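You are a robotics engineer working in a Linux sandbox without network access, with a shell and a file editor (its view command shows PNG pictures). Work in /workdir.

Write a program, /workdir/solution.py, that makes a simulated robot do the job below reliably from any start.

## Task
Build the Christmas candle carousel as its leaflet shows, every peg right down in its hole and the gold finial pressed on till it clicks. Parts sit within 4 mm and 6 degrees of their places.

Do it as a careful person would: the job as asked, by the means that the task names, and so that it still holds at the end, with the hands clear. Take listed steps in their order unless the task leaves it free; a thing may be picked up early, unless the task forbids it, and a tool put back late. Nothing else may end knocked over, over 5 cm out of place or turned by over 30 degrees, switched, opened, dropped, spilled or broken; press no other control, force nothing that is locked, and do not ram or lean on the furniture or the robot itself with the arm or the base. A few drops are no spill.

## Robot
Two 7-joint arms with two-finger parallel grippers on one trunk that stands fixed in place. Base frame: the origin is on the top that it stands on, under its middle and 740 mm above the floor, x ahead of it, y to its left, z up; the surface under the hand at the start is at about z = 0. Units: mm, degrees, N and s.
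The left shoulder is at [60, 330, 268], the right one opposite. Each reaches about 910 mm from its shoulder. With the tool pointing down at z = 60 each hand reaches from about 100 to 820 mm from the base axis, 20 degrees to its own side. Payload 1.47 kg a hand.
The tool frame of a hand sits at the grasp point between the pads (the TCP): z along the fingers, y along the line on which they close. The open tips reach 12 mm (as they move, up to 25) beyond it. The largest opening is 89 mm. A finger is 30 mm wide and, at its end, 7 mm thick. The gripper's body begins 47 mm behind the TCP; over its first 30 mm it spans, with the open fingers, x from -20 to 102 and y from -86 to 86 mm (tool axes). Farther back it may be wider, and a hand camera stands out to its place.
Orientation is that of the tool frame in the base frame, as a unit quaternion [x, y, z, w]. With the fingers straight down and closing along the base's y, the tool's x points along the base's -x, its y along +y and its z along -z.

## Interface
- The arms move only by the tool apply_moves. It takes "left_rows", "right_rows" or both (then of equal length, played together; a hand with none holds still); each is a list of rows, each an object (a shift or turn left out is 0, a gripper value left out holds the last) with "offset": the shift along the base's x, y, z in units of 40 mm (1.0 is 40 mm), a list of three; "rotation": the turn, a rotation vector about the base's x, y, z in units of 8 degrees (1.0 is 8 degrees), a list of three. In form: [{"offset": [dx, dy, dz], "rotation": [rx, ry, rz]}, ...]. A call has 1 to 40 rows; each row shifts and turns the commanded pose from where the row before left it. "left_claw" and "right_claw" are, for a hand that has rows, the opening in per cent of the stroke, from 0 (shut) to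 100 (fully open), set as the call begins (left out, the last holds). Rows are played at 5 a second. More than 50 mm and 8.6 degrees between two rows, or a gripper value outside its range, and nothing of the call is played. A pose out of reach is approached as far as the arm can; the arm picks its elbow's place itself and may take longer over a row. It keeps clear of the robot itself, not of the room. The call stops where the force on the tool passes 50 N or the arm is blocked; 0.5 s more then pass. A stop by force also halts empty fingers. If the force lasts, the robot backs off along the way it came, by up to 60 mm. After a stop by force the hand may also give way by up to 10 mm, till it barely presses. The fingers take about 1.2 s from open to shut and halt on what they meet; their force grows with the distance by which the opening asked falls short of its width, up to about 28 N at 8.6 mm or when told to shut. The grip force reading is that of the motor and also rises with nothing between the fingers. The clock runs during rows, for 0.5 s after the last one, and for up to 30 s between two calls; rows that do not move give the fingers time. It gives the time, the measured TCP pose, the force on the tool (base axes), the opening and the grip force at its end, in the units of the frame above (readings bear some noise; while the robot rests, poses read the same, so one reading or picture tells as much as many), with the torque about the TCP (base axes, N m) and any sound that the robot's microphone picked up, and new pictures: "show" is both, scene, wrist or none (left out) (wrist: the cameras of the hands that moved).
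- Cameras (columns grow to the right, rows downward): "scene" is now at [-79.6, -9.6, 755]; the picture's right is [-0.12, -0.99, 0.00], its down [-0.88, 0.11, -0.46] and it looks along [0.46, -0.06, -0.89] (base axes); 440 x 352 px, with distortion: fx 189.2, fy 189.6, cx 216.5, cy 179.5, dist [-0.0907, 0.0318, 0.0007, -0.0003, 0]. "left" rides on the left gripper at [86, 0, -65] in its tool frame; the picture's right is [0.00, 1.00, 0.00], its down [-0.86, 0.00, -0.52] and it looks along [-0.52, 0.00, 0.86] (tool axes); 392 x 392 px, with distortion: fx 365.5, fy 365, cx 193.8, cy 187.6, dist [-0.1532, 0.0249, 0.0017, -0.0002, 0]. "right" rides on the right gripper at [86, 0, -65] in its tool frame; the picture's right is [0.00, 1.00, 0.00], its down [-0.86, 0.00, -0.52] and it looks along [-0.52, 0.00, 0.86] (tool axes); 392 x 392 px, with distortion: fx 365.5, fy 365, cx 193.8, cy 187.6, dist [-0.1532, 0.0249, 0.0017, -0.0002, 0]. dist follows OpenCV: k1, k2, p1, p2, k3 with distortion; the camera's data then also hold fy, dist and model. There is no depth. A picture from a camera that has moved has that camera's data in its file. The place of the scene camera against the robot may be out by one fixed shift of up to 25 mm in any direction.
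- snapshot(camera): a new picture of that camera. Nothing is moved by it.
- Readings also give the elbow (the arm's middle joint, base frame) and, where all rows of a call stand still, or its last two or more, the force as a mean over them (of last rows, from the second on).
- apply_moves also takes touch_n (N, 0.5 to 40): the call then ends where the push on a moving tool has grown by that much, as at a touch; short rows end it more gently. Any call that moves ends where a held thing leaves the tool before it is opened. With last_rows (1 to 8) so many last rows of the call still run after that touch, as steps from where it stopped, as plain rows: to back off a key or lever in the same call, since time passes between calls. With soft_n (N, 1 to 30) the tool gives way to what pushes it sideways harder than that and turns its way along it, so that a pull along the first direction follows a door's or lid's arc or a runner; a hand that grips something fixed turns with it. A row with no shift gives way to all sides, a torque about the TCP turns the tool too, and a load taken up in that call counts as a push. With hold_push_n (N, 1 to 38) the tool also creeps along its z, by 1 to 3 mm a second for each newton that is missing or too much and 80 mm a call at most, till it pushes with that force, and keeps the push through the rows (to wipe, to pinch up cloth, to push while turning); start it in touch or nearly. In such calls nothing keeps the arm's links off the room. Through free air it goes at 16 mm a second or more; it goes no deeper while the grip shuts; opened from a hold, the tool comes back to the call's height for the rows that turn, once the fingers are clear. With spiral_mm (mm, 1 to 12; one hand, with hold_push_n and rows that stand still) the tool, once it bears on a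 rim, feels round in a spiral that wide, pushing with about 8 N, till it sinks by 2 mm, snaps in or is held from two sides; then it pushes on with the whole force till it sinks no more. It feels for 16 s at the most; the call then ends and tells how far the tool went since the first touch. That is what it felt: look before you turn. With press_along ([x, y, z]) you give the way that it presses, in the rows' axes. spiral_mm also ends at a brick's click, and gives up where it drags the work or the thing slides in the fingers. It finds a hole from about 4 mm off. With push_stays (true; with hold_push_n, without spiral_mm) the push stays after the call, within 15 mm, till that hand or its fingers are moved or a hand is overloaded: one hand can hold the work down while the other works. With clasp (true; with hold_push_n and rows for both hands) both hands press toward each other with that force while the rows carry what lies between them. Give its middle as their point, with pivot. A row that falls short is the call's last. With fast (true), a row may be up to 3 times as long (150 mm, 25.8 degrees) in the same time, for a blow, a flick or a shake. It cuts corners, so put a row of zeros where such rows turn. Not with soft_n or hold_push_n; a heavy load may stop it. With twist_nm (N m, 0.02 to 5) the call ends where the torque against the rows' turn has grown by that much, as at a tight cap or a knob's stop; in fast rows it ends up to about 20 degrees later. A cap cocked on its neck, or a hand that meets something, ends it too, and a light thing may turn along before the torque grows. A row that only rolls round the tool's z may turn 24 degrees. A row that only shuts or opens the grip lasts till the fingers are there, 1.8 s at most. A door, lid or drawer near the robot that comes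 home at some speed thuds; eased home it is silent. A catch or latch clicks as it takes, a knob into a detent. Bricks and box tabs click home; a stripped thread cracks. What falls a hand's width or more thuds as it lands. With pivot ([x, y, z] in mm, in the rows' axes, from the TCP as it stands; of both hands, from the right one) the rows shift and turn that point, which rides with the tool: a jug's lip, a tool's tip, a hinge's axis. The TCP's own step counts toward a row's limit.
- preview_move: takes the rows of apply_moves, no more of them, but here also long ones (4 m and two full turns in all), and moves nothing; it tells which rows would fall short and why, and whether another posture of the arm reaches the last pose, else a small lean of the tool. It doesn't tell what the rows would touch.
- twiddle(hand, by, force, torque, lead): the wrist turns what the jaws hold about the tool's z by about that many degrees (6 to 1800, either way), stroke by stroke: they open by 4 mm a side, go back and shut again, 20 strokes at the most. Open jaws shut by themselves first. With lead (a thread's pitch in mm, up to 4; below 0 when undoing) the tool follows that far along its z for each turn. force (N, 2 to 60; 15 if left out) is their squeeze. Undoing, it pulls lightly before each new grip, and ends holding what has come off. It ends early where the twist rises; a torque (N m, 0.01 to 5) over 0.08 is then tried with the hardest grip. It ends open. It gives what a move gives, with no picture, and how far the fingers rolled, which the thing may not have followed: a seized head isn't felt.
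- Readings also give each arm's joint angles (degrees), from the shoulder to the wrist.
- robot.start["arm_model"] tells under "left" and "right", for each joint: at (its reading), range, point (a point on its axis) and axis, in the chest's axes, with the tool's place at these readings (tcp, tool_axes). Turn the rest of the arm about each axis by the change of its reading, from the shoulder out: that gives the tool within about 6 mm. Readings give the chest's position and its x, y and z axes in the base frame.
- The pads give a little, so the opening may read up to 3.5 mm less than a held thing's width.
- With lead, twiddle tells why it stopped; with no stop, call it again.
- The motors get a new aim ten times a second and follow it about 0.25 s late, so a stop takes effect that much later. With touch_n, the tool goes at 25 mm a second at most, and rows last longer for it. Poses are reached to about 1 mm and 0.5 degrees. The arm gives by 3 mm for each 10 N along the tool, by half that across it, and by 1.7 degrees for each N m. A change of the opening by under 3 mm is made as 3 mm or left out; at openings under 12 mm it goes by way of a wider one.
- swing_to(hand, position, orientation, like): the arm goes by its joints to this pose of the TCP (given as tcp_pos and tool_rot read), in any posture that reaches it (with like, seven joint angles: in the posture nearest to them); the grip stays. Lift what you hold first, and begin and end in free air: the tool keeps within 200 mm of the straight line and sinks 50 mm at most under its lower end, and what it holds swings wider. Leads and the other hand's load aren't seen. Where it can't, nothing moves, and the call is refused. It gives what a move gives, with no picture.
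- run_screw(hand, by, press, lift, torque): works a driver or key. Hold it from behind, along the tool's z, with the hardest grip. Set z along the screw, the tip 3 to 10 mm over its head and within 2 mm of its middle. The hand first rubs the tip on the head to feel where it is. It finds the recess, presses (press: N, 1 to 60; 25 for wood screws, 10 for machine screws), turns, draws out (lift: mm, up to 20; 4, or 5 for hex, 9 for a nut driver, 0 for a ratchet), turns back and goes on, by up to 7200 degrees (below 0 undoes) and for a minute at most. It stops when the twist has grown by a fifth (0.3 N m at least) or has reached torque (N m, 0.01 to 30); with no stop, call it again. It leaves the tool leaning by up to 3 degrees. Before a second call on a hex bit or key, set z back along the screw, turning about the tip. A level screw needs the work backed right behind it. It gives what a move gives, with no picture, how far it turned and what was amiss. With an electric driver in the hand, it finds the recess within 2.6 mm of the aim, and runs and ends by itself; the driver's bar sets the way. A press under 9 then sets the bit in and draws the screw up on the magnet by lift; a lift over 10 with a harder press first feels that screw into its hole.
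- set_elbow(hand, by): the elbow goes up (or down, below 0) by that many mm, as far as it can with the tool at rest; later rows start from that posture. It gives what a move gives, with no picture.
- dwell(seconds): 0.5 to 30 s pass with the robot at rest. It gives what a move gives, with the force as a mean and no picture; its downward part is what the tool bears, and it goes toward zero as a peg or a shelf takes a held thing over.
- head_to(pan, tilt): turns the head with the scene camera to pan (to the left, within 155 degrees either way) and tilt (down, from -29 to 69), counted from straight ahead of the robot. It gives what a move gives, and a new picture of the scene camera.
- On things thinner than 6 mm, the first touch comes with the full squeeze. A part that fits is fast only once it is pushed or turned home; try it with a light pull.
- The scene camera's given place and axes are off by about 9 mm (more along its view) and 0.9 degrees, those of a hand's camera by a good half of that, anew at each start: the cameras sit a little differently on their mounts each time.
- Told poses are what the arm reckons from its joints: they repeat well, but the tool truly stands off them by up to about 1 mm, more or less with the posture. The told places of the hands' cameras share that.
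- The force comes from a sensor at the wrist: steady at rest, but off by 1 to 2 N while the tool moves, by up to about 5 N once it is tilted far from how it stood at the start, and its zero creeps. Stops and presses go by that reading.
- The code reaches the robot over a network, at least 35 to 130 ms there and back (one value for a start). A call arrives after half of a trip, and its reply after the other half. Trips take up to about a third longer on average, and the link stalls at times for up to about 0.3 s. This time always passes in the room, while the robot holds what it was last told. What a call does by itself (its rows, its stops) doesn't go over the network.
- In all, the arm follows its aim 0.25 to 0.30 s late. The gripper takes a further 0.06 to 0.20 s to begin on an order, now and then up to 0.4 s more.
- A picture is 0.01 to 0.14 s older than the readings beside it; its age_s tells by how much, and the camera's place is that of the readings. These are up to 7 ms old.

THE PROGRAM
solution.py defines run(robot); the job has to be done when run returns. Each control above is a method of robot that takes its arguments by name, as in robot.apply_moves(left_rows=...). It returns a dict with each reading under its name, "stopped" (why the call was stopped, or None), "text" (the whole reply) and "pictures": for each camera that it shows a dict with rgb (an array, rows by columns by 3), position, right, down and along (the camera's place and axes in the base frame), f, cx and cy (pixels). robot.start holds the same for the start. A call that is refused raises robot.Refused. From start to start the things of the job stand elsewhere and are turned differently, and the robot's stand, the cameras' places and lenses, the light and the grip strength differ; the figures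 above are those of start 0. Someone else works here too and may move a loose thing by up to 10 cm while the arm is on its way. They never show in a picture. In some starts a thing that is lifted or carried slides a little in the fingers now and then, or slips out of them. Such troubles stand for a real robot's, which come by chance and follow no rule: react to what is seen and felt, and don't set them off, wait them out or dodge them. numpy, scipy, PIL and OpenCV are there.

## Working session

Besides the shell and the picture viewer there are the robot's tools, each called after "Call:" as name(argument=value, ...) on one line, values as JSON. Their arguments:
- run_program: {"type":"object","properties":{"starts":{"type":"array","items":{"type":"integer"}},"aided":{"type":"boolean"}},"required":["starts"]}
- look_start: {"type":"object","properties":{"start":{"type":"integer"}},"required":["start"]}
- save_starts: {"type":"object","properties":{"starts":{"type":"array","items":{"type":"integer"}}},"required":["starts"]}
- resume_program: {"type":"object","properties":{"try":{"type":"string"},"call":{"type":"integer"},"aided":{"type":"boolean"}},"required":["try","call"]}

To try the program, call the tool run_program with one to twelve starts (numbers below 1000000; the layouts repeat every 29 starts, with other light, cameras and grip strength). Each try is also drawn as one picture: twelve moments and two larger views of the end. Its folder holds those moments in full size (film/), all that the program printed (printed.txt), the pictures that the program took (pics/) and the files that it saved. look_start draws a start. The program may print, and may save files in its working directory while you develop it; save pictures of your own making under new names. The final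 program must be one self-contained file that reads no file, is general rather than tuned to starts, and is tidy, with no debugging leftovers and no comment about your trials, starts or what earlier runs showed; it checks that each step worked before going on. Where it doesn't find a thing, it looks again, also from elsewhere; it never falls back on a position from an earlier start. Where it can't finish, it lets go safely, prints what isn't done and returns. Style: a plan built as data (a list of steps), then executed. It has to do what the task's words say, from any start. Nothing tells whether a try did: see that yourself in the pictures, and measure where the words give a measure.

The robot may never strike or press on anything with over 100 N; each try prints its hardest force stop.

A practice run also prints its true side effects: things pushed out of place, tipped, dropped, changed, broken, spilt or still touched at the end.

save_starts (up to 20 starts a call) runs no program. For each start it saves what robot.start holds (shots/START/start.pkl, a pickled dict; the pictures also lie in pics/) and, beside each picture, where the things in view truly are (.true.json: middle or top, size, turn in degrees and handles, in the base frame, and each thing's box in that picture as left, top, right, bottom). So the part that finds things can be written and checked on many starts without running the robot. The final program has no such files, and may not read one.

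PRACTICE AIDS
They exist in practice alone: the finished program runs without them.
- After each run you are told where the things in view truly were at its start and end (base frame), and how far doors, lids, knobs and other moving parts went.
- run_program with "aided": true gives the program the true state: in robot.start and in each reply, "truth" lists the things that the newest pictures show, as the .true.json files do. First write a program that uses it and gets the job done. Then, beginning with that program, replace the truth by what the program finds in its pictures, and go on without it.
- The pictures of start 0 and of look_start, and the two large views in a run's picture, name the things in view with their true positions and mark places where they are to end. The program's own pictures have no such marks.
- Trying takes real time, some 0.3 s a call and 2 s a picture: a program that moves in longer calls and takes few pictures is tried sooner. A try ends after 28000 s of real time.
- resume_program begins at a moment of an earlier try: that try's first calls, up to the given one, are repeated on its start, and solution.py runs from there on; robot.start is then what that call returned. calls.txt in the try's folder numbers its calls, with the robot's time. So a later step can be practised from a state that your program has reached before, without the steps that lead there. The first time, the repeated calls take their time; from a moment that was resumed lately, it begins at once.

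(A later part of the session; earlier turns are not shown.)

```bash
cd /workdir && cat mk.sh && wc -l src/*
```

```text
#!/bin/bash
# ./mk.sh [dev extras...]
cd /workdir; cat src/*.py "$@" > solution.py; python3 -m py_compile solution.py && wc -l solution.py
    99 src/10_math.py
   262 src/20_shapes.py
    32 src/25_plan.py
   260 src/30_vision.py
   202 src/35_finding.py
   141 src/40_bench.py
   101 src/50_chain.py
   153 src/60_arm.py
   125 src/65_space.py
   159 src/70_grasps.py
   178 src/75_crew.py
   326 src/80_builder.py
  2038 total
```

```bash
cd /workdir && cat src/80_builder.py
```

```text
# ---------------------------------------------------------------- building

HOVER = 35.0
# Rolls in which a vane may be laid down, with their costs. From the cheap ones it comes to rest with its peg down.
VANE_LAYS = {-30: 0, -42: 0.5, -15: 0.3, 0: 0.8, 20: 2, 35: 3, -85: 12, -100: 13}
# Nearly shut, the fingers straddle the finial's spike and bear on its ball.
PRESS_OPENING = 8.0
PRESS_GRASPS = [Grasp(turn("z", spin) @ shift(z=36 + fingertip(PRESS_OPENING)) @ DOWN, PRESS_OPENING, 0)
                for spin in range(0, 360, 30)]


class Builder:
    """Carries out the steps of the plan."""

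    def __init__(self, robot):
        self.bench = Bench()
        self.crew = Crew(robot, self.bench)
        self.tried, self.inspected, self.clicked, self.surveys, self.refusals = [], {}, set(), 0, 0

    def left_of(self, step):
        return step.count - sum(not step.clicks or part in self.clicked for part in self.bench.built(step.shape))

    def carry_out(self, step):
        """Works at a step till its parts are in. Tells whether they are."""
        for _ in range(10 + 5 * step.count):
            if not self.left_of(step):
                break
            try:
                self.advance(step)
            except Trouble as trouble:
                print(f"{step.shape.name}: {trouble}")
                self.recover(trouble)
        return not self.left_of(step)

    def advance(self, step):
        """Does the next thing that the step needs: takes a part, seats it, lays it down to take it better, or presses it."""
        unpressed = [part for part in self.bench.built(step.shape) if step.clicks and part not in self.clicked]
        if unpressed:
            self.press_home(unpressed[0])
            return
        thing = self.crew.held[0] if self.crew.held else self.next_part(step.shape)
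        parent, = self.bench.built(step.parent)
        seats = [(0, parent.pose @ seat @ turn("z", spin))
                 for seat in self.bench.free_seats(step) for spin in range(0, 360, step.shape.period or 15)]
        direct = self.choose(thing, seats, step.entry + HOVER, False) if self.refusals < 2 else None
        transfer = direct or self.choose(thing, self.free_places(thing), 10 + HOVER, True)
        if not transfer:
            thing.merit -= 0.2
            raise Trouble("no hand can take it anywhere")
        if not transfer.arm.held:
            self.take(transfer, step.entry + HOVER)
        if direct:
            self.insert(transfer, step)
        else:
            self.lay_down(transfer)

    def recover(self, trouble):
        """Brings the hands into free air, and looks for what has been dropped."""
        dropped = self.crew.held if isinstance(trouble, Lost) else []
        for arm in self.crew.arms:
            if arm.held in dropped:
                self.bench.dropped.add(arm.held.shape)
                arm.let_go(0)
            self.crew.withdraw(arm)
        for thing in dropped:
            self.relocate(thing)

    # ------------------------------------------------------------ choosing

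    def next_part(self, shape):
        """The part to take next, with its pose well known. First go those that lie on a holder, then those in one."""
        if not self.bench.loose(shape):
            self.look_again()
        if not self.bench.loose(shape):
            raise Trouble("it isn't to be seen")
        thing = max(self.bench.loose(shape),
                    key=lambda one: one.merit + (0.3 if one.home else 0.6 if one.cloud[:, 2].min() > 10 else 0))
        if thing not in self.inspected and (thing.merit < SURE or not thing.home and thing.pose[2, 2] < 0.99):
            there, self.inspected[thing] = self.crew.inspect(thing)
            if not there:
                self.relocate(thing)
                raise Trouble("it wasn't where it had been")
        return thing

    def choose(self, thing, goals, above, turning):
        """The best transfer of the thing to one of the goals, by the hand that holds it or else by either; or None."""
        best = None
        for arm in [one for one in self.crew.arms if one.held] or self.crew.arms:
            space = self.crew.space(arm, thing, [arm.other.rest_posture])
            choice = [Grasp(inv(arm.grip), arm.opening, 0)] if arm.held else grasps(thing.shape, thing.pose[2, 2] < 0.8, turning)
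            shorts = (0, 2.5, 5) if thing.shape in (TREE, TOADSTOOL) or arm.held else (0,)
            best = best_transfer(space, thing, choice, goals, above, shorts, self.tried, best.cost if best else np.inf) or best
        return best

    def free_spots(self, thing):
        """The three places on the mat with the most room for a thing. Tall things need a wider berth."""
        points = np.vstack([other.cloud for other in self.bench.obstacles if other is not thing])
        spots = np.array([spot for spot in product(range(120, 520, 20), range(-520, 600, 20))
                          if -400 < spot[1] - self.bench.middle < 470], float)
        room = np.minimum(cKDTree(points[:, :2]).query(spots)[0], thing.shape.radius + 60)
        room += np.minimum(cKDTree(points[points[:, 2] > 70, :2]).query(spots)[0], 200) / 4
        room -= norm(spots - thing.centre[:2], axis=1) / 50
        for _ in range(3):
            yield spots[room.argmax()]
            room[norm(spots - spots[room.argmax()], axis=1) < 100] = -np.inf

    def free_places(self, thing):
        """Poses on the mat in which the thing may be laid down, each after a cost for how well it can be taken again."""
        shape, goals = thing.shape, []
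        spaces = [self.crew.space(arm, thing, [arm.other.rest_posture]) for arm in self.crew.arms]
        lays = [(3 * k, rest, rest) for k, rest in enumerate(rests(shape))]
        if shape is VANE:
            lays = [(cost, turn("x", roll), rests(VANE)[0]) for roll, cost in VANE_LAYS.items()]
        for (rank, spot), yaw, (cost, attitude, rest) in product(enumerate(self.free_spots(thing)), range(0, 360, 30), lays):
            place, laid = shift(*spot) @ turn("z", yaw), shape.standing(attitude)
            resting = Thing(shape, place @ rest)
            if spaces[0].gap(resting.cloud) > 15:
                cost += rank + min(10, *(unhandiness(space, resting) for space in spaces))
                goals.append((cost, place @ shift(*-moved(laid, shape.centre)[:2]) @ laid))
        return goals

    # ------------------------------------------------------------ looking again

    def look_again(self):
        self.surveys += 1
        self.crew.survey((40, -40, 0)[self.surveys % 3])

    def relocate(self, thing):
        """Looks for a thing that isn't where it was, first round that place and then everywhere."""
        self.bench.forget(thing)
        self.bench.review(self.crew.look_round(thing.centre), self.crew.held, SURE)
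        if self.bench.missing(thing.shape):
            self.look_again()

    def find_anew(self, thing):
        """Looks how a thing has come to rest."""
        _, views = self.crew.inspect(thing)
        self.bench.forget(thing)
        before = self.bench.of(thing.shape)
        self.bench.search(thing.shape, views, SURE)
        self.inspected.update({new: views for new in self.bench.of(thing.shape) if new not in before})
        if self.bench.of(thing.shape) == before:
            self.relocate(thing)

    # ------------------------------------------------------------ taking and laying down

    def take(self, transfer, lift):
        arm, thing, grasp = transfer.arm, transfer.thing, transfer.grasp
        tool, opening = thing.pose @ grasp.frame, min(STROKE, grasp.width + 2 * transfer.take_clearance)
        self.tried.append((arm, grasp))
        self.crew.park(arm.other)
        self.crew.open(arm, opening)
        self.crew.go(arm, [tool @ shift(z=-BACK_OFF), tool, shift(z=lift) @ tool])
        self.last_look(arm, thing)
        tool = thing.pose @ grasp.frame
        arm.glide(tool @ shift(z=-BACK_OFF + 10), 10)
        touched = arm.glide(tool @ shift(z=-12), 5, touch_n=4) or arm.glide(tool, 3, touch_n=3)
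        reached = not touched or apart(arm.tool, tool)[0] < 2.5
        if reached:
            arm.set_opening(0)
        if not reached or not -4 < arm.opening - grasp.width < 3:
            arm.set_opening(opening)
            arm.glide(tool @ shift(z=-BACK_OFF), 8)
            thing.merit = LIKELY
            raise Trouble("the fingers didn't shut on it" if reached else "the fingers met something on their way")
        thing.home, arm.held, arm.grip, self.refusals = None, thing, inv(grasp.frame), 0
        arm.glide(shift(z=20) @ arm.tool, 4)
        arm.glide(shift(z=lift) @ tool, 15)

    def last_look(self, arm, thing):
        """Measures a thing with the hand that is about to take it."""
        planned, view, earlier = thing.pose, arm.look(), self.inspected.pop(thing, [])
        if self.bench.in_sight(thing, [view]):
            if not self.crew.confirm(thing, [view]):
                self.relocate(thing)
                raise Trouble("it wasn't where it had been")
            if max(apart(planned, thing.pose)) > 9:
                thing.merit = LIKELY
                raise Trouble("it has shifted")
            if earlier:
                self.bench.align([thing], earlier)
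                self.crew.confirm(thing, [view] + earlier)

    def lay_down(self, transfer):
        arm, thing = transfer.arm, transfer.thing
        tool = transfer.goal @ inv(arm.grip)
        self.crew.go(arm, [shift(z=10 + HOVER) @ tool, tool, tool @ shift(z=-BACK_OFF)])
        if not arm.glide(shift(z=12) @ tool, 5, touch_n=4):
            arm.glide(shift(z=transfer.short) @ tool, 2, touch_n=1.5)
        arm.let_go(transfer.leave_clearance)
        self.refusals = 0
        arm.glide(arm.tool @ shift(z=-BACK_OFF), 6)
        self.find_anew(thing)

    # ------------------------------------------------------------ seating

    def measure(self, arm, guides, views):
        """Finds where the guides are, and how the part sits in the hand."""
        thing, hinge = arm.held, arm.tool @ shift(z=15)
        there = self.bench.register(guides, views)
        others = [other for other in self.bench.things if other is not thing]
        guesses = []
        for tilt in (0, -12, 12, -25, 25, -40, 40, -60, 60):
            guess = Thing(thing.shape, hinge @ turn("y", tilt) @ inv(hinge) @ thing.pose)
            for spread in ((3, 0.8, 4, 2, 5, 2), (1, 0.7, 1, 1, 2, 1)):
                guess.pose = fitted(guess, views, spread, others, hinge)
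            guess.merit = likeness(guess, views, others, 0.7) - abs(tilt) / 400
            guesses.append(guess)
            if guess.merit > GOOD:
                break
        best = max(guesses, key=lambda one: one.merit)
        if best.merit > LIKELY:
            thing.pose, thing.merit = nearest_twin(thing.shape, best.pose, thing.pose), best.merit
            arm.grip = inv(arm.tool) @ thing.pose
        return there

    def insert(self, transfer, step):
        arm, thing = transfer.arm, transfer.thing
        parent, = self.bench.built(step.parent)
        guides, seat, clicks = self.bench.built(*step.guides), inv(parent.pose) @ transfer.goal, arm.clicks

        def tool_at(height):
            return parent.pose @ seat @ shift(z=height) @ inv(arm.grip)

        def height():
            return (inv(parent.pose @ seat) @ thing.pose)[2, 3]

        def stops():
            return [tool_at(step.entry + HOVER), tool_at(0), tool_at(0) @ shift(z=-BACK_OFF)]

        self.crew.open(arm.other)
        self.crew.go(arm, stops())
        self.measure(arm, guides, [arm.look()])
        if max(apart(transfer.grasp.frame, inv(arm.grip))) > 7:
            return
        self.crew.go(arm, stops())
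        arm.glide(tool_at(step.entry + 12), 5, touch_n=4)
        path = self.crew.space(arm).followed(arm.joints, stops()[1:])
        swept = [arm.joints] if path is None else [arm.joints, *path]
        own = arm.look()
        views = [own] + self.crew.close_view(arm.other, thing, [own], guides, swept, (230, 270, 320))
        lookers = [arm, arm.other][:len(views)]
        for attempt in range(8):
            before = tool_at(step.entry)
            if not self.measure(arm, guides, views):
                self.bench.review(self.crew.look_round(parent.centre), self.crew.held, SURE)
                raise Trouble("its seat isn't where it was")
            distance, angle = apart(before, tool_at(step.entry))
            arm.glide(tool_at(step.entry + 5), 4)
            if angle < 4 and distance < 5 or attempt > 1:
                aside = shift(*polar(0.8 if attempt > 2 else 0, 137.5 * attempt))
                arm.settle(aside @ tool_at(step.entry + 2))
                arm.glide(aside @ tool_at(max(step.entry - 7, transfer.short)), 1, touch_n=2.5)
                if height() < step.entry - 3:
                    for force in (3, 7):
                        if height() > transfer.short + 1:
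                            arm.glide(tool_at(transfer.short or -force), 2, touch_n=force)
                    if height() < transfer.short + 2.5 + 3 * step.clicks:
                        break
                arm.glide(shift(z=step.entry + 5 - height()) @ arm.tool, 4)
            views = [looker.look() for looker in lookers]
        else:
            self.refusals += 1
            raise Trouble("it won't go in")
        if arm.clicks > clicks:
            self.clicked.add(thing)
        arm.let_go(transfer.leave_clearance)
        arm.glide(arm.tool @ shift(z=-BACK_OFF), 6)
        self.check_seated(thing, step, seat, [looker.look() for looker in lookers])

    def check_seated(self, thing, step, seat, views):
        parent, = self.bench.built(step.parent)
        thing.pose = parent.pose @ seat
        self.bench.register(self.bench.built(*step.guides), views)
        thing.pose = parent.pose @ seat
        if not self.bench.refit(thing, views, (1.5, 1.5, 3, 3, 3, 3), thing.pose):
            self.bench.dropped.add(thing.shape)
            self.relocate(thing)
            raise Trouble("it didn't stay in its seat")
        thing.pose = nearest_twin(thing.shape, thing.pose, parent.pose @ seat if thing.shape.period else parent.pose)
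        off = inv(parent.pose @ seat) @ thing.pose
        if norm(off[:3, 3]) > 3.5 + 2 * step.clicks or angle_between(off[:3, 2], UP) > 5:
            raise Trouble("it doesn't sit right")
        thing.home = parent
        self.tried.clear()

    def press_home(self, part):
        """Presses a part that sits on its seat down from above, till it clicks."""
        def cost(pair):
            arm, grasp = pair
            return awkwardness(arm, part.pose @ grasp.frame, grasp.width) + apart(arm.tool, part.pose @ grasp.frame)[1] / 180

        for arm, grasp in sorted(product(self.crew.arms, PRESS_GRASPS), key=cost):
            stops = [shift(z=BACK_OFF) @ part.pose @ grasp.frame, part.pose @ grasp.frame]
            if (arm, grasp) not in self.tried and self.crew.space(arm, part, [arm.other.rest_posture]).postures(stops):
                break
        else:
            raise Trouble("no hand can get over it")
        self.tried.append((arm, grasp))
        self.crew.open(arm, PRESS_OPENING)
        self.crew.go(arm, stops)
        self.bench.refit(part, [arm.look()], (1.5, 1.5, 0.3, 0.3, 0.3, 0.01))
        tool, clicks = pose((part.pose @ grasp.frame)[:3, 3], stops[1][:3, :3]), arm.clicks
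        arm.glide(shift(z=18) @ tool, 8)
        arm.settle(shift(z=15) @ tool, 0.6)
        arm.glide(shift(z=-4) @ tool, 2, touch_n=3)
        if apart(arm.tool, tool)[0] < 5:
            arm.press(41)
        arm.glide(stops[0], 6)
        if arm.clicks == clicks:
            raise Trouble("it didn't click")
        self.clicked.add(part)


def run(robot):
    builder = Builder(robot)
    builder.crew.rise()
    builder.crew.first_survey()
    for step in PLAN:
        if not builder.carry_out(step):
            break
    builder.crew.park(*builder.crew.arms)
    undone = [f"{builder.left_of(step)} x {step.shape.name}" for step in PLAN if builder.left_of(step)]
    print("not done: " + ", ".join(undone) if undone else "the carousel is built")
```

Call:
run_program(starts=[0,1,2,3,4,5])

```text
start 0: the program ran to its end; ended at 1274 s after 661 calls; force stops 0; side effects: none; picture: runs/014_start0/film.png
truly, at the start (base frame, mm): carousel base middle [311.0, -123.0, 21.0], turned -91.0 degrees; round turntable middle [184.0, 81.0, 17.0], turned -72.0 degrees; toadstool middle [146.0, -92.0, 25.0], turned -112.0 degrees; fir tree middle [177.0, -278.0, 32.0], turned -31.0 degrees; fir tree middle [577.0, -220.0, 32.0], turned 21.0 degrees; turned pillar middle [252.0, -271.0, 79.0], turned -89.0 degrees; turned pillar middle [322.0, -269.0, 79.0], turned -89.0 degrees; turned pillar middle [392.0, -267.0, 79.0], turned -89.0 degrees; candle middle [383.0, -320.0, 46.0], turned -89.0 degrees; candle middle [433.0, -319.0, 46.0], turned -89.0 degrees; candle middle [483.0, -317.0, 46.0], turned -89.0 degrees; three-cornered crown middle [519.0, -474.0, 13.0], turned 149.0 degrees; long spindle middle [462.0, -266.0, 95.0], turned -89.0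 degrees; fan hub middle [255.0, 213.0, 12.0], turned 169.0 degrees; fan vane middle [314.0, 371.0, 8.0], turned -107.0 degrees; fan vane middle [419.0, 239.0, 28.0], turned 0.0 degrees
truly, at the end (base frame, mm): carousel base middle [311.0, -123.0, 21.0], turned -91.0 degrees; round turntable middle [311.0, -122.0, 47.0], turned -87.0 degrees; toadstool middle [273.0, -124.0, 57.0], turned -83.0 degrees; fir tree middle [331.0, -153.0, 64.0], turned -25.0 degrees; turned pillar middle [388.0, -124.0, 84.0], turned -88.0 degrees; turned pillar middle [270.0, -190.0, 84.0], turned -93.0 degrees; turned pillar middle [273.0, -55.0, 84.0], turned -90.0 degrees; candle middle [225.0, -121.0, 51.0], turned -90.0 degrees; candle middle [352.0, -198.0, 51.0], turned -76.0 degrees; candle middle [355.0, -48.0, 51.0], turned -76.0 degrees; three-cornered crown middle [301.0, -139.0, 154.0], turned 149.0 degrees; fan hub middle [311.0, -122.0, 202.0], turned 150.0 degrees; fan vane middle [314.0, 371.0, 8.0], turned -107.0 degrees; fan vane middle [419.0, 239.0, 28.0], turned 0.0 degrees; fan vane middle [419.0, 185.0, 28.0], turned 0.0 degrees; fan vane middle [116.0, 201.0, 8.0], turned 163.0 degrees
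toadstool: the fingers didn't shut on it
toadstool: it wasn't where it had been
candle: it doesn't sit right
crown: the crown slipped out of the right hand
crown: the crown slipped out of the right hand
hub: the hub slipped out of the right hand
finial: it has shifted
finial: no hand can take it anywhere
finial: no hand can take it anywhere
finial: no hand can take it anywhere
finial: no hand can take it anywhere
finial: no hand can take it anywhere
finial: no hand can take it anywhere
finial: no hand can take it anywhere
finial: no hand can take it anywhere
finial: no hand can take it anywhere
finial: no hand can take it anywhere
finial: no hand can take it anywhere
finial: no hand can take it anywhere
finial: no hand can take it anywhere
finial: no hand can take it anywhere
not done: 1 x finial, 6 x vane

start 1: the program ran to its end; ended at 786 s after 425 calls; force stops 0; side effects: none; picture: runs/014_start1/film.png
truly, at the start (base frame, mm): carousel base middle [312.0, 173.0, 21.0], turned -93.0 degrees; round turntable middle [265.0, 355.0, 17.0], turned -88.0 degrees; toadstool middle [132.0, 80.0, 25.0], turned -38.0 degrees; fir tree middle [552.0, 123.0, 32.0], turned 144.0 degrees; fir tree middle [554.0, -1.0, 12.0], turned 112.0 degrees; turned pillar middle [236.0, 1.0, 79.0], turned -98.0 degrees; turned pillar middle [306.0, -8.0, 79.0], turned -98.0 degrees; turned pillar middle [375.0, -17.0, 79.0], turned -98.0 degrees; candle middle [358.0, -67.0, 46.0], turned -98.0 degrees; candle middle [408.0, -74.0, 46.0], turned -98.0 degrees; candle middle [457.0, -81.0, 46.0], turned -98.0 degrees; three-cornered crown middle [325.0, -253.0, 13.0], turned 59.0 degrees; long spindle middle [444.0, -27.0, 95.0], turned -98.0 degrees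; fan vane middle [437.0, 689.0, 8.0], turned 155.0 degrees; fan vane middle [272.0, 504.0, 8.0], turned -91.0 degrees; fan vane middle [269.0, 651.0, 8.0], turned 98.0 degrees
truly, at the end (base frame, mm): carousel base middle [316.0, 172.0, 21.0], turned -96.0 degrees; round turntable middle [315.0, 171.0, 47.0], turned -93.0 degrees; toadstool middle [279.0, 173.0, 57.0], turned -36.0 degrees; fir tree middle [332.0, 138.0, 64.0], turned 140.0 degrees; fir tree middle [336.0, 202.0, 64.0], turned -32.0 degrees; turned pillar middle [278.0, 109.0, 84.0], turned -82.0 degrees; turned pillar middle [394.0, 152.0, 86.0], turned -80.0 degrees; turned pillar middle [285.0, 244.0, 84.0], turned -103.0 degrees; candle middle [366.0, 241.0, 51.0], turned -93.0 degrees; candle middle [317.0, 85.0, 33.0], turned -73.0 degrees; candle middle [230.0, 180.0, 51.0], turned -105.0 degrees; three-cornered crown middle [317.0, 194.0, 147.0], turned 31.0 degrees; long spindle middle [442.0, -28.0, 95.0], turned -98.0 degrees; fan hub middle [161.0, 594.0, 12.0], turned 51.0 degrees; fan vane middle [413.0, 378.0, 28.0], turned -3.0 degrees; fan vane middle [410.0, 324.0, 28.0], turned -3.0 degrees
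crown: it doesn't sit right
crown: the left arm found no free way
crown: the left arm found no free way
crown: the left arm found no free way
crown: the left arm found no free way
crown: the left arm found no free way
crown: the left arm found no free way
crown: the left arm found no free way
crown: the left arm found no free way
crown: the left arm found no free way
crown: the left arm found no free way
crown: the left arm found no free way
crown: the left arm found no free way
crown: the left arm found no free way
crown: the left arm found no free way
Traceback (most recent call last):
  File "solution.py", line 2125, in run
    try: _run(_Robot(robot))
         ~~~~^^^^^^^^^^^^^^^
  File "solution.py", line 2036, in run
    builder.crew.park(*builder.crew.arms)
    ~~~~~~~~~~~~~~~~~^^^^^^^^^^^^^^^^^^^^
  File "solution.py", line 1571, in park
    arm.other.travel(self.way_to_rest(arm.other))
    ~~~~~~~~~~~~~~~~^^^^^^^^^^^^^^^^^^^^^^^^^^^^^
  File "solution.py", line 1224, in travel
    raise Trouble(f"the {self.hand} arm found no free way")
<run_path>.Trouble: the right arm found no free way

start 2: the program ran to its end; ended at 1136 s after 636 calls; force stops 0; side effects: none; picture: runs/014_start2/film.png
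truly, at the start (base frame, mm): carousel base middle [313.0, 123.0, 21.0], turned -83.0 degrees; round turntable middle [211.0, 322.0, 17.0], turned -74.0 degrees; toadstool middle [106.0, 227.0, 25.0], turned -88.0 degrees; fir tree middle [442.0, -168.0, 32.0], turned 80.0 degrees; fir tree middle [132.0, 32.0, 32.0], turned 139.0 degrees; turned pillar middle [124.0, -83.0, 79.0], turned -86.0 degrees; turned pillar middle [194.0, -78.0, 79.0], turned -86.0 degrees; turned pillar middle [263.0, -74.0, 79.0], turned -86.0 degrees; candle middle [257.0, -126.0, 46.0], turned -86.0 degrees; candle middle [307.0, -123.0, 46.0], turned -86.0 degrees; candle middle [357.0, -120.0, 46.0], turned -86.0 degrees; three-cornered crown middle [235.0, -281.0, 13.0], turned 94.0 degrees; long spindle middle [333.0, -69.0, 95.0], turned -86.0 degrees; fan vane middle [342.0, 637.0, 8.0], turned -30.0 degrees; fan vane middle [375.0, 492.0, 28.0], turned 6.0 degrees; fan vane middle [386.0, 385.0, 28.0], turned 6.0 degrees
truly, at the end (base frame, mm): carousel base middle [313.0, 123.0, 21.0], turned -83.0 degrees; round turntable middle [313.0, 123.0, 47.0], turned -84.0 degrees; fir tree middle [276.0, 119.0, 64.0], turned 71.0 degrees; fir tree middle [335.0, 93.0, 64.0], turned 117.0 degrees; turned pillar middle [390.0, 132.0, 84.0], turned -99.0 degrees; turned pillar middle [281.0, 51.0, 84.0], turned -84.0 degrees; turned pillar middle [266.0, 186.0, 84.0], turned -83.0 degrees; candle middle [228.0, 113.0, 51.0], turned -83.0 degrees; candle middle [364.0, 54.0, 51.0], turned -83.0 degrees; candle middle [347.0, 202.0, 51.0], turned -128.0 degrees; three-cornered crown middle [301.0, 139.0, 154.0], turned 36.0 degrees; fan hub middle [313.0, 125.0, 202.0], turned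 106.0 degrees; fan vane middle [342.0, 637.0, 8.0], turned -30.0 degrees; fan vane middle [375.0, 492.0, 28.0], turned 6.0 degrees; fan vane middle [269.0, 505.0, 8.0], turned 80.0 degrees; fan vane middle [386.0, 385.0, 28.0], turned 6.0 degrees
turntable: it wasn't where it had been
crown: the crown slipped out of the right hand
crown: the crown slipped out of the right hand
finial: the left arm stopped in row 4 (left hand): the held thing left the tool; the commanded pose is now the measured one
finial: the left arm stopped in row 3 (left hand): the held thing left the tool; the commanded pose is now the measured one
finial: the left arm stopped in row 4 (left hand): the held thing left the tool; the commanded pose is now the measured one
finial: the left arm stopped in row 1 (left hand): the held thing left the tool; the commanded pose is now the measured one
(steps[k:k + 40], **options)["stopped"] for k in range(0, len(steps), 40)):
       ~~~^^^^^^^^^^^^^^^^^^^^^^^^^^^^^^^^^^^^^^^^^^^^^^^^^^^^^^^^^^^^^^^^^^^^^^^^^^^^^^^^^^^^
  File "solution.py", line 1178, in <genexpr>
    if any(self.play(steps[k:k + 40], **options)["stopped"] for k in range(0, len(steps), 40)):
           ~~~~~~~~~^^^^^^^^^^^^^^^^^^^^^^^^^^^^
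  File "solution.py", line 1170, in play
    raise Trouble(f"the {self.hand} arm {reply['stopped']}")
<run_path>.Trouble: the left arm stopped in row 4 (left hand): the held thing left the tool; the commanded pose is now the measured one

start 3: the program ran to its end; ended at 1610 s after 989 calls; force stops 0; side effects: none; picture: runs/014_start3/film.png
truly, at the start (base frame, mm): carousel base middle [316.0, -43.0, 21.0], turned -89.0 degrees; round turntable middle [269.0, 200.0, 17.0], turned -87.0 degrees; toadstool middle [486.0, -128.0, 25.0], turned 99.0 degrees; fir tree middle [183.0, -198.0, 32.0], turned -12.0 degrees; fir tree middle [492.0, -324.0, 32.0], turned -48.0 degrees; turned pillar middle [265.0, -209.0, 79.0], turned -88.0 degrees; turned pillar middle [335.0, -206.0, 79.0], turned -88.0 degrees; turned pillar middle [405.0, -203.0, 79.0], turned -88.0 degrees; candle middle [397.0, -256.0, 46.0], turned -88.0 degrees; candle middle [447.0, -254.0, 46.0], turned -88.0 degrees; candle middle [497.0, -252.0, 46.0], turned -88.0 degrees; three-cornered crown middle [357.0, -406.0, 13.0], turned -78.0 degrees; long spindle middle [475.0, -200.0, 95.0], turned -88.0 degrees; fan hub middle [252.0, 319.0, 12.0], turned 75.0 degrees; fan vane middle [208.0, 448.0, 8.0], turned -59.0 degrees; fan vane middle [457.0, 454.0, 8.0], turned 70.0 degrees
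truly, at the end (base frame, mm): carousel base middle [316.0, -43.0, 21.0], turned -89.0 degrees; round turntable middle [316.0, -43.0, 47.0], turned -89.0 degrees; toadstool middle [279.0, -44.0, 57.0], turned 85.0 degrees; fir tree middle [335.0, -75.0, 64.0], turned -29.0 degrees; fir tree middle [334.0, -11.0, 64.0], turned -46.0 degrees; turned pillar middle [394.0, -41.0, 84.0], turned -88.0 degrees; turned pillar middle [275.0, 24.0, 84.0], turned -89.0 degrees; turned pillar middle [279.0, -112.0, 84.0], turned -88.0 degrees; candle middle [230.0, -46.0, 51.0], turned -89.0 degrees; candle middle [357.0, 33.0, 51.0], turned -88.0 degrees; candle middle [361.0, -116.0, 51.0], turned -59.0 degrees; three-cornered crown middle [336.0, -42.0, 154.0], turned -89.0 degrees; long spindle middle [317.0, -42.0, 135.0], turned -88.0 degrees; fan hub middle [318.0, -41.0, 202.0], turned -147.0 degrees; fan vane middle [457.0, 454.0, 8.0], turned 70.0 degrees; fan vane middle [410.0, 295.0, 28.0], turned 2.0 degrees
hub: it won't go in
hub: it won't go in
finial: the left arm stopped in row 4 (left hand): the held thing left the tool; the commanded pose is now the measured one
finial: the right arm stopped in row 4 (right hand): the held thing left the tool; the commanded pose is now the measured one
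finial: the left arm stopped in row 4 (left hand): the held thing left the tool; the commanded pose is now the measured one
finial: the right arm stopped in row 4 (right hand): the held thing left the tool; the commanded pose is now the measured one
finial: the left arm stopped in row 4 (left hand): the held thing left the tool; the commanded pose is now the measured one
finial: the left arm stopped in row 4 (left hand): the held thing left the tool; the commanded pose is now the measured one
finial: the left arm stopped in row 4 (left hand): the held thing left the tool; the commanded pose is now the measured one
finial: the left arm stopped in row 4 (left hand): the held thing left the tool; the commanded pose is now the measured one
finial: the left arm stopped in row 4 (left hand): the held thing left the tool; the commanded pose is now the measured one
finial: the left arm stopped in row 4 (left hand): the held thing left the tool; the commanded pose is now the measured one
finial: the right arm stopped in row 3 (right hand): the held thing left the tool; the commanded pose is now the measured one
finial: the right arm stopped in row 4 (right hand): the held thing left the tool; the commanded pose is now the measured one
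finial: the right arm stopped in row 4 (right hand): the held thing left the tool; the commanded pose is now the measured one
finial: the right arm stopped in row 4 (right hand): the held thing left the tool; the commanded pose is now the measured one
not done: 1 x finial, 6 x vane

start 4: the program ran to its end; ended at 961 s after 539 calls; force stops 0; side effects: xc finial is still touched; picture: runs/014_start4/film.png
truly, at the start (base frame, mm): carousel base middle [335.0, 187.0, 21.0], turned -94.0 degrees; round turntable middle [266.0, 384.0, 17.0], turned -83.0 degrees; toadstool middle [167.0, -45.0, 25.0], turned -18.0 degrees; fir tree middle [184.0, 143.0, 32.0], turned 96.0 degrees; fir tree middle [157.0, 28.0, 32.0], turned -161.0 degrees; turned pillar middle [257.0, -29.0, 79.0], turned -80.0 degrees; turned pillar middle [326.0, -17.0, 79.0], turned -80.0 degrees; turned pillar middle [394.0, -4.0, 79.0], turned -80.0 degrees; candle middle [394.0, -57.0, 46.0], turned -80.0 degrees; candle middle [443.0, -49.0, 46.0], turned -80.0 degrees; candle middle [492.0, -40.0, 46.0], turned -80.0 degrees; three-cornered crown middle [370.0, -250.0, 13.0], turned -140.0 degrees; long spindle middle [463.0, 8.0, 95.0], turned -80.0 degrees; fan hub middle [293.0, 492.0, 12.0], turned 175.0 degrees; fan vane middle [255.0, 587.0, 8.0], turned 134.0 degrees; fan vane middle [506.0, 667.0, 8.0], turned -32.0 degrees
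truly, at the end (base frame, mm): carousel base middle [335.0, 187.0, 21.0], turned -94.0 degrees; round turntable middle [335.0, 187.0, 47.0], turned -97.0 degrees; fir tree middle [298.0, 191.0, 64.0], turned 87.0 degrees; turned pillar middle [291.0, 122.0, 84.0], turned -80.0 degrees; turned pillar middle [413.0, 181.0, 84.0], turned -80.0 degrees; turned pillar middle [301.0, 257.0, 84.0], turned -80.0 degrees; candle middle [249.0, 193.0, 51.0], turned -79.0 degrees; candle middle [372.0, 109.0, 51.0], turned -79.0 degrees; three-cornered crown middle [355.0, 186.0, 154.0], turned -94.0 degrees; fan hub middle [335.0, 187.0, 202.0], turned 146.0 degrees; fan vane middle [255.0, 587.0, 8.0], turned 134.0 degrees; fan vane middle [506.0, 667.0, 8.0], turned -32.0 degrees; fan vane middle [407.0, 507.0, 28.0], turned 0.0 degrees; fan vane middle [407.0, 453.0, 28.0], turned 0.0 degrees; fan vane middle [416.0, 353.0, 28.0], turned 179.0 degrees; fan vane middle [597.0, 42.0, 8.0], turned 17.0 degrees
crown: the fingers didn't shut on it
crown: it wasn't where it had been
finial: the left arm fell short by 90 mm and 0 degrees
finial: the left arm fell short by 90 mm and 0 degrees
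finial: the left arm fell short by 90 mm and 0 degrees
finial: the left arm fell short by 90 mm and 0 degrees
finial: the left arm fell short by 90 mm and 0 degrees
finial: the left arm fell short by 90 mm and 0 degrees
finial: the left arm fell short by 90 mm and 0 degrees
finial: the left arm fell short by 90 mm and 0 degrees
finial: the left arm fell short by 90 mm and 0 degrees
finial: the left arm fell short by 90 mm and 0 degrees
finial: the left arm fell short by 90 mm and 0 degrees
finial: the left arm fell short by 90 mm and 0 degrees
finial: the left arm fell short by 90 mm and 0 degrees
finial: the left arm fell short by 90 mm and 0 degrees
finial: the left arm fell short by 90 mm and 0 degrees
not done: 1 x finial, 6 x vane

start 5: the program ran to its end; ended at 1055 s after 579 calls; force stops 0; side effects: none; picture: runs/014_start5/film.png
truly, at the start (base frame, mm): carousel base middle [343.0, 195.0, 21.0], turned -89.0 degrees; round turntable middle [270.0, 397.0, 17.0], turned -80.0 degrees; toadstool middle [185.0, -31.0, 25.0], turned -84.0 degrees; fir tree middle [503.0, 134.0, 32.0], turned -153.0 degrees; fir tree middle [293.0, -88.0, 12.0], turned 1.0 degrees; turned pillar middle [252.0, 24.0, 79.0], turned -87.0 degrees; turned pillar middle [322.0, 28.0, 79.0], turned -87.0 degrees; turned pillar middle [392.0, 31.0, 79.0], turned -87.0 degrees; candle middle [384.0, -22.0, 46.0], turned -87.0 degrees; candle middle [434.0, -19.0, 46.0], turned -87.0 degrees; candle middle [484.0, -17.0, 46.0], turned -87.0 degrees; three-cornered crown middle [313.0, -233.0, 13.0], turned 126.0 degrees; long spindle middle [461.0, 34.0, 95.0], turned -87.0 degrees; fan hub middle [150.0, 249.0, 12.0], turned 148.0 degrees; fan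 vane middle [472.0, 666.0, 8.0], turned -8.0 degrees; fan vane middle [417.0, 551.0, 28.0], turned 0.0 degrees
truly, at the end (base frame, mm): carousel base middle [344.0, 195.0, 21.0], turned -89.0 degrees; round turntable middle [344.0, 195.0, 47.0], turned -88.0 degrees; fir tree middle [363.0, 163.0, 64.0], turned -109.0 degrees; fir tree middle [307.0, 194.0, 64.0], turned 60.0 degrees; turned pillar middle [305.0, 127.0, 84.0], turned -89.0 degrees; turned pillar middle [421.0, 196.0, 84.0], turned -90.0 degrees; turned pillar middle [304.0, 262.0, 84.0], turned -93.0 degrees; candle middle [388.0, 121.0, 51.0], turned -89.0 degrees; candle middle [385.0, 270.0, 51.0], turned 1.0 degrees; candle middle [258.0, 194.0, 51.0], turned -154.0 degrees; three-cornered crown middle [334.0, 212.0, 154.0], turned 31.0 degrees; fan hub middle [345.0, 196.0, 202.0], turned 156.0 degrees; fan vane middle [472.0, 666.0, 8.0], turned -8.0 degrees; fan vane middle [417.0, 551.0, 28.0], turned 0.0 degrees; fan vane middle [147.0, 608.0, 8.0], turned 92.0 degrees; fan vane middle [417.0, 443.0, 28.0], turned 0.0 degrees
finial: the left arm stopped in row 4 (left hand): the held thing left the tool; the commanded pose is now the measured one
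finial: the left arm stopped in row 4 (left hand): the held thing left the tool; the commanded pose is now the measured one
finial: the left arm stopped in row 1 (left hand): the held thing left the tool; the commanded pose is now the measured one
(steps[k:k + 40], **options)["stopped"] for k in range(0, len(steps), 40)):
       ~~~^^^^^^^^^^^^^^^^^^^^^^^^^^^^^^^^^^^^^^^^^^^^^^^^^^^^^^^^^^^^^^^^^^^^^^^^^^^^^^^^^^^^
  File "solution.py", line 1178, in <genexpr>
    if any(self.play(steps[k:k + 40], **options)["stopped"] for k in range(0, len(steps), 40)):
           ~~~~~~~~~^^^^^^^^^^^^^^^^^^^^^^^^^^^^
  File "solution.py", line 1170, in play
    raise Trouble(f"the {self.hand} arm {reply['stopped']}")
<run_path>.Trouble: the left arm stopped in row 4 (left hand): the held thing left the tool; the commanded pose is now the measured one
```

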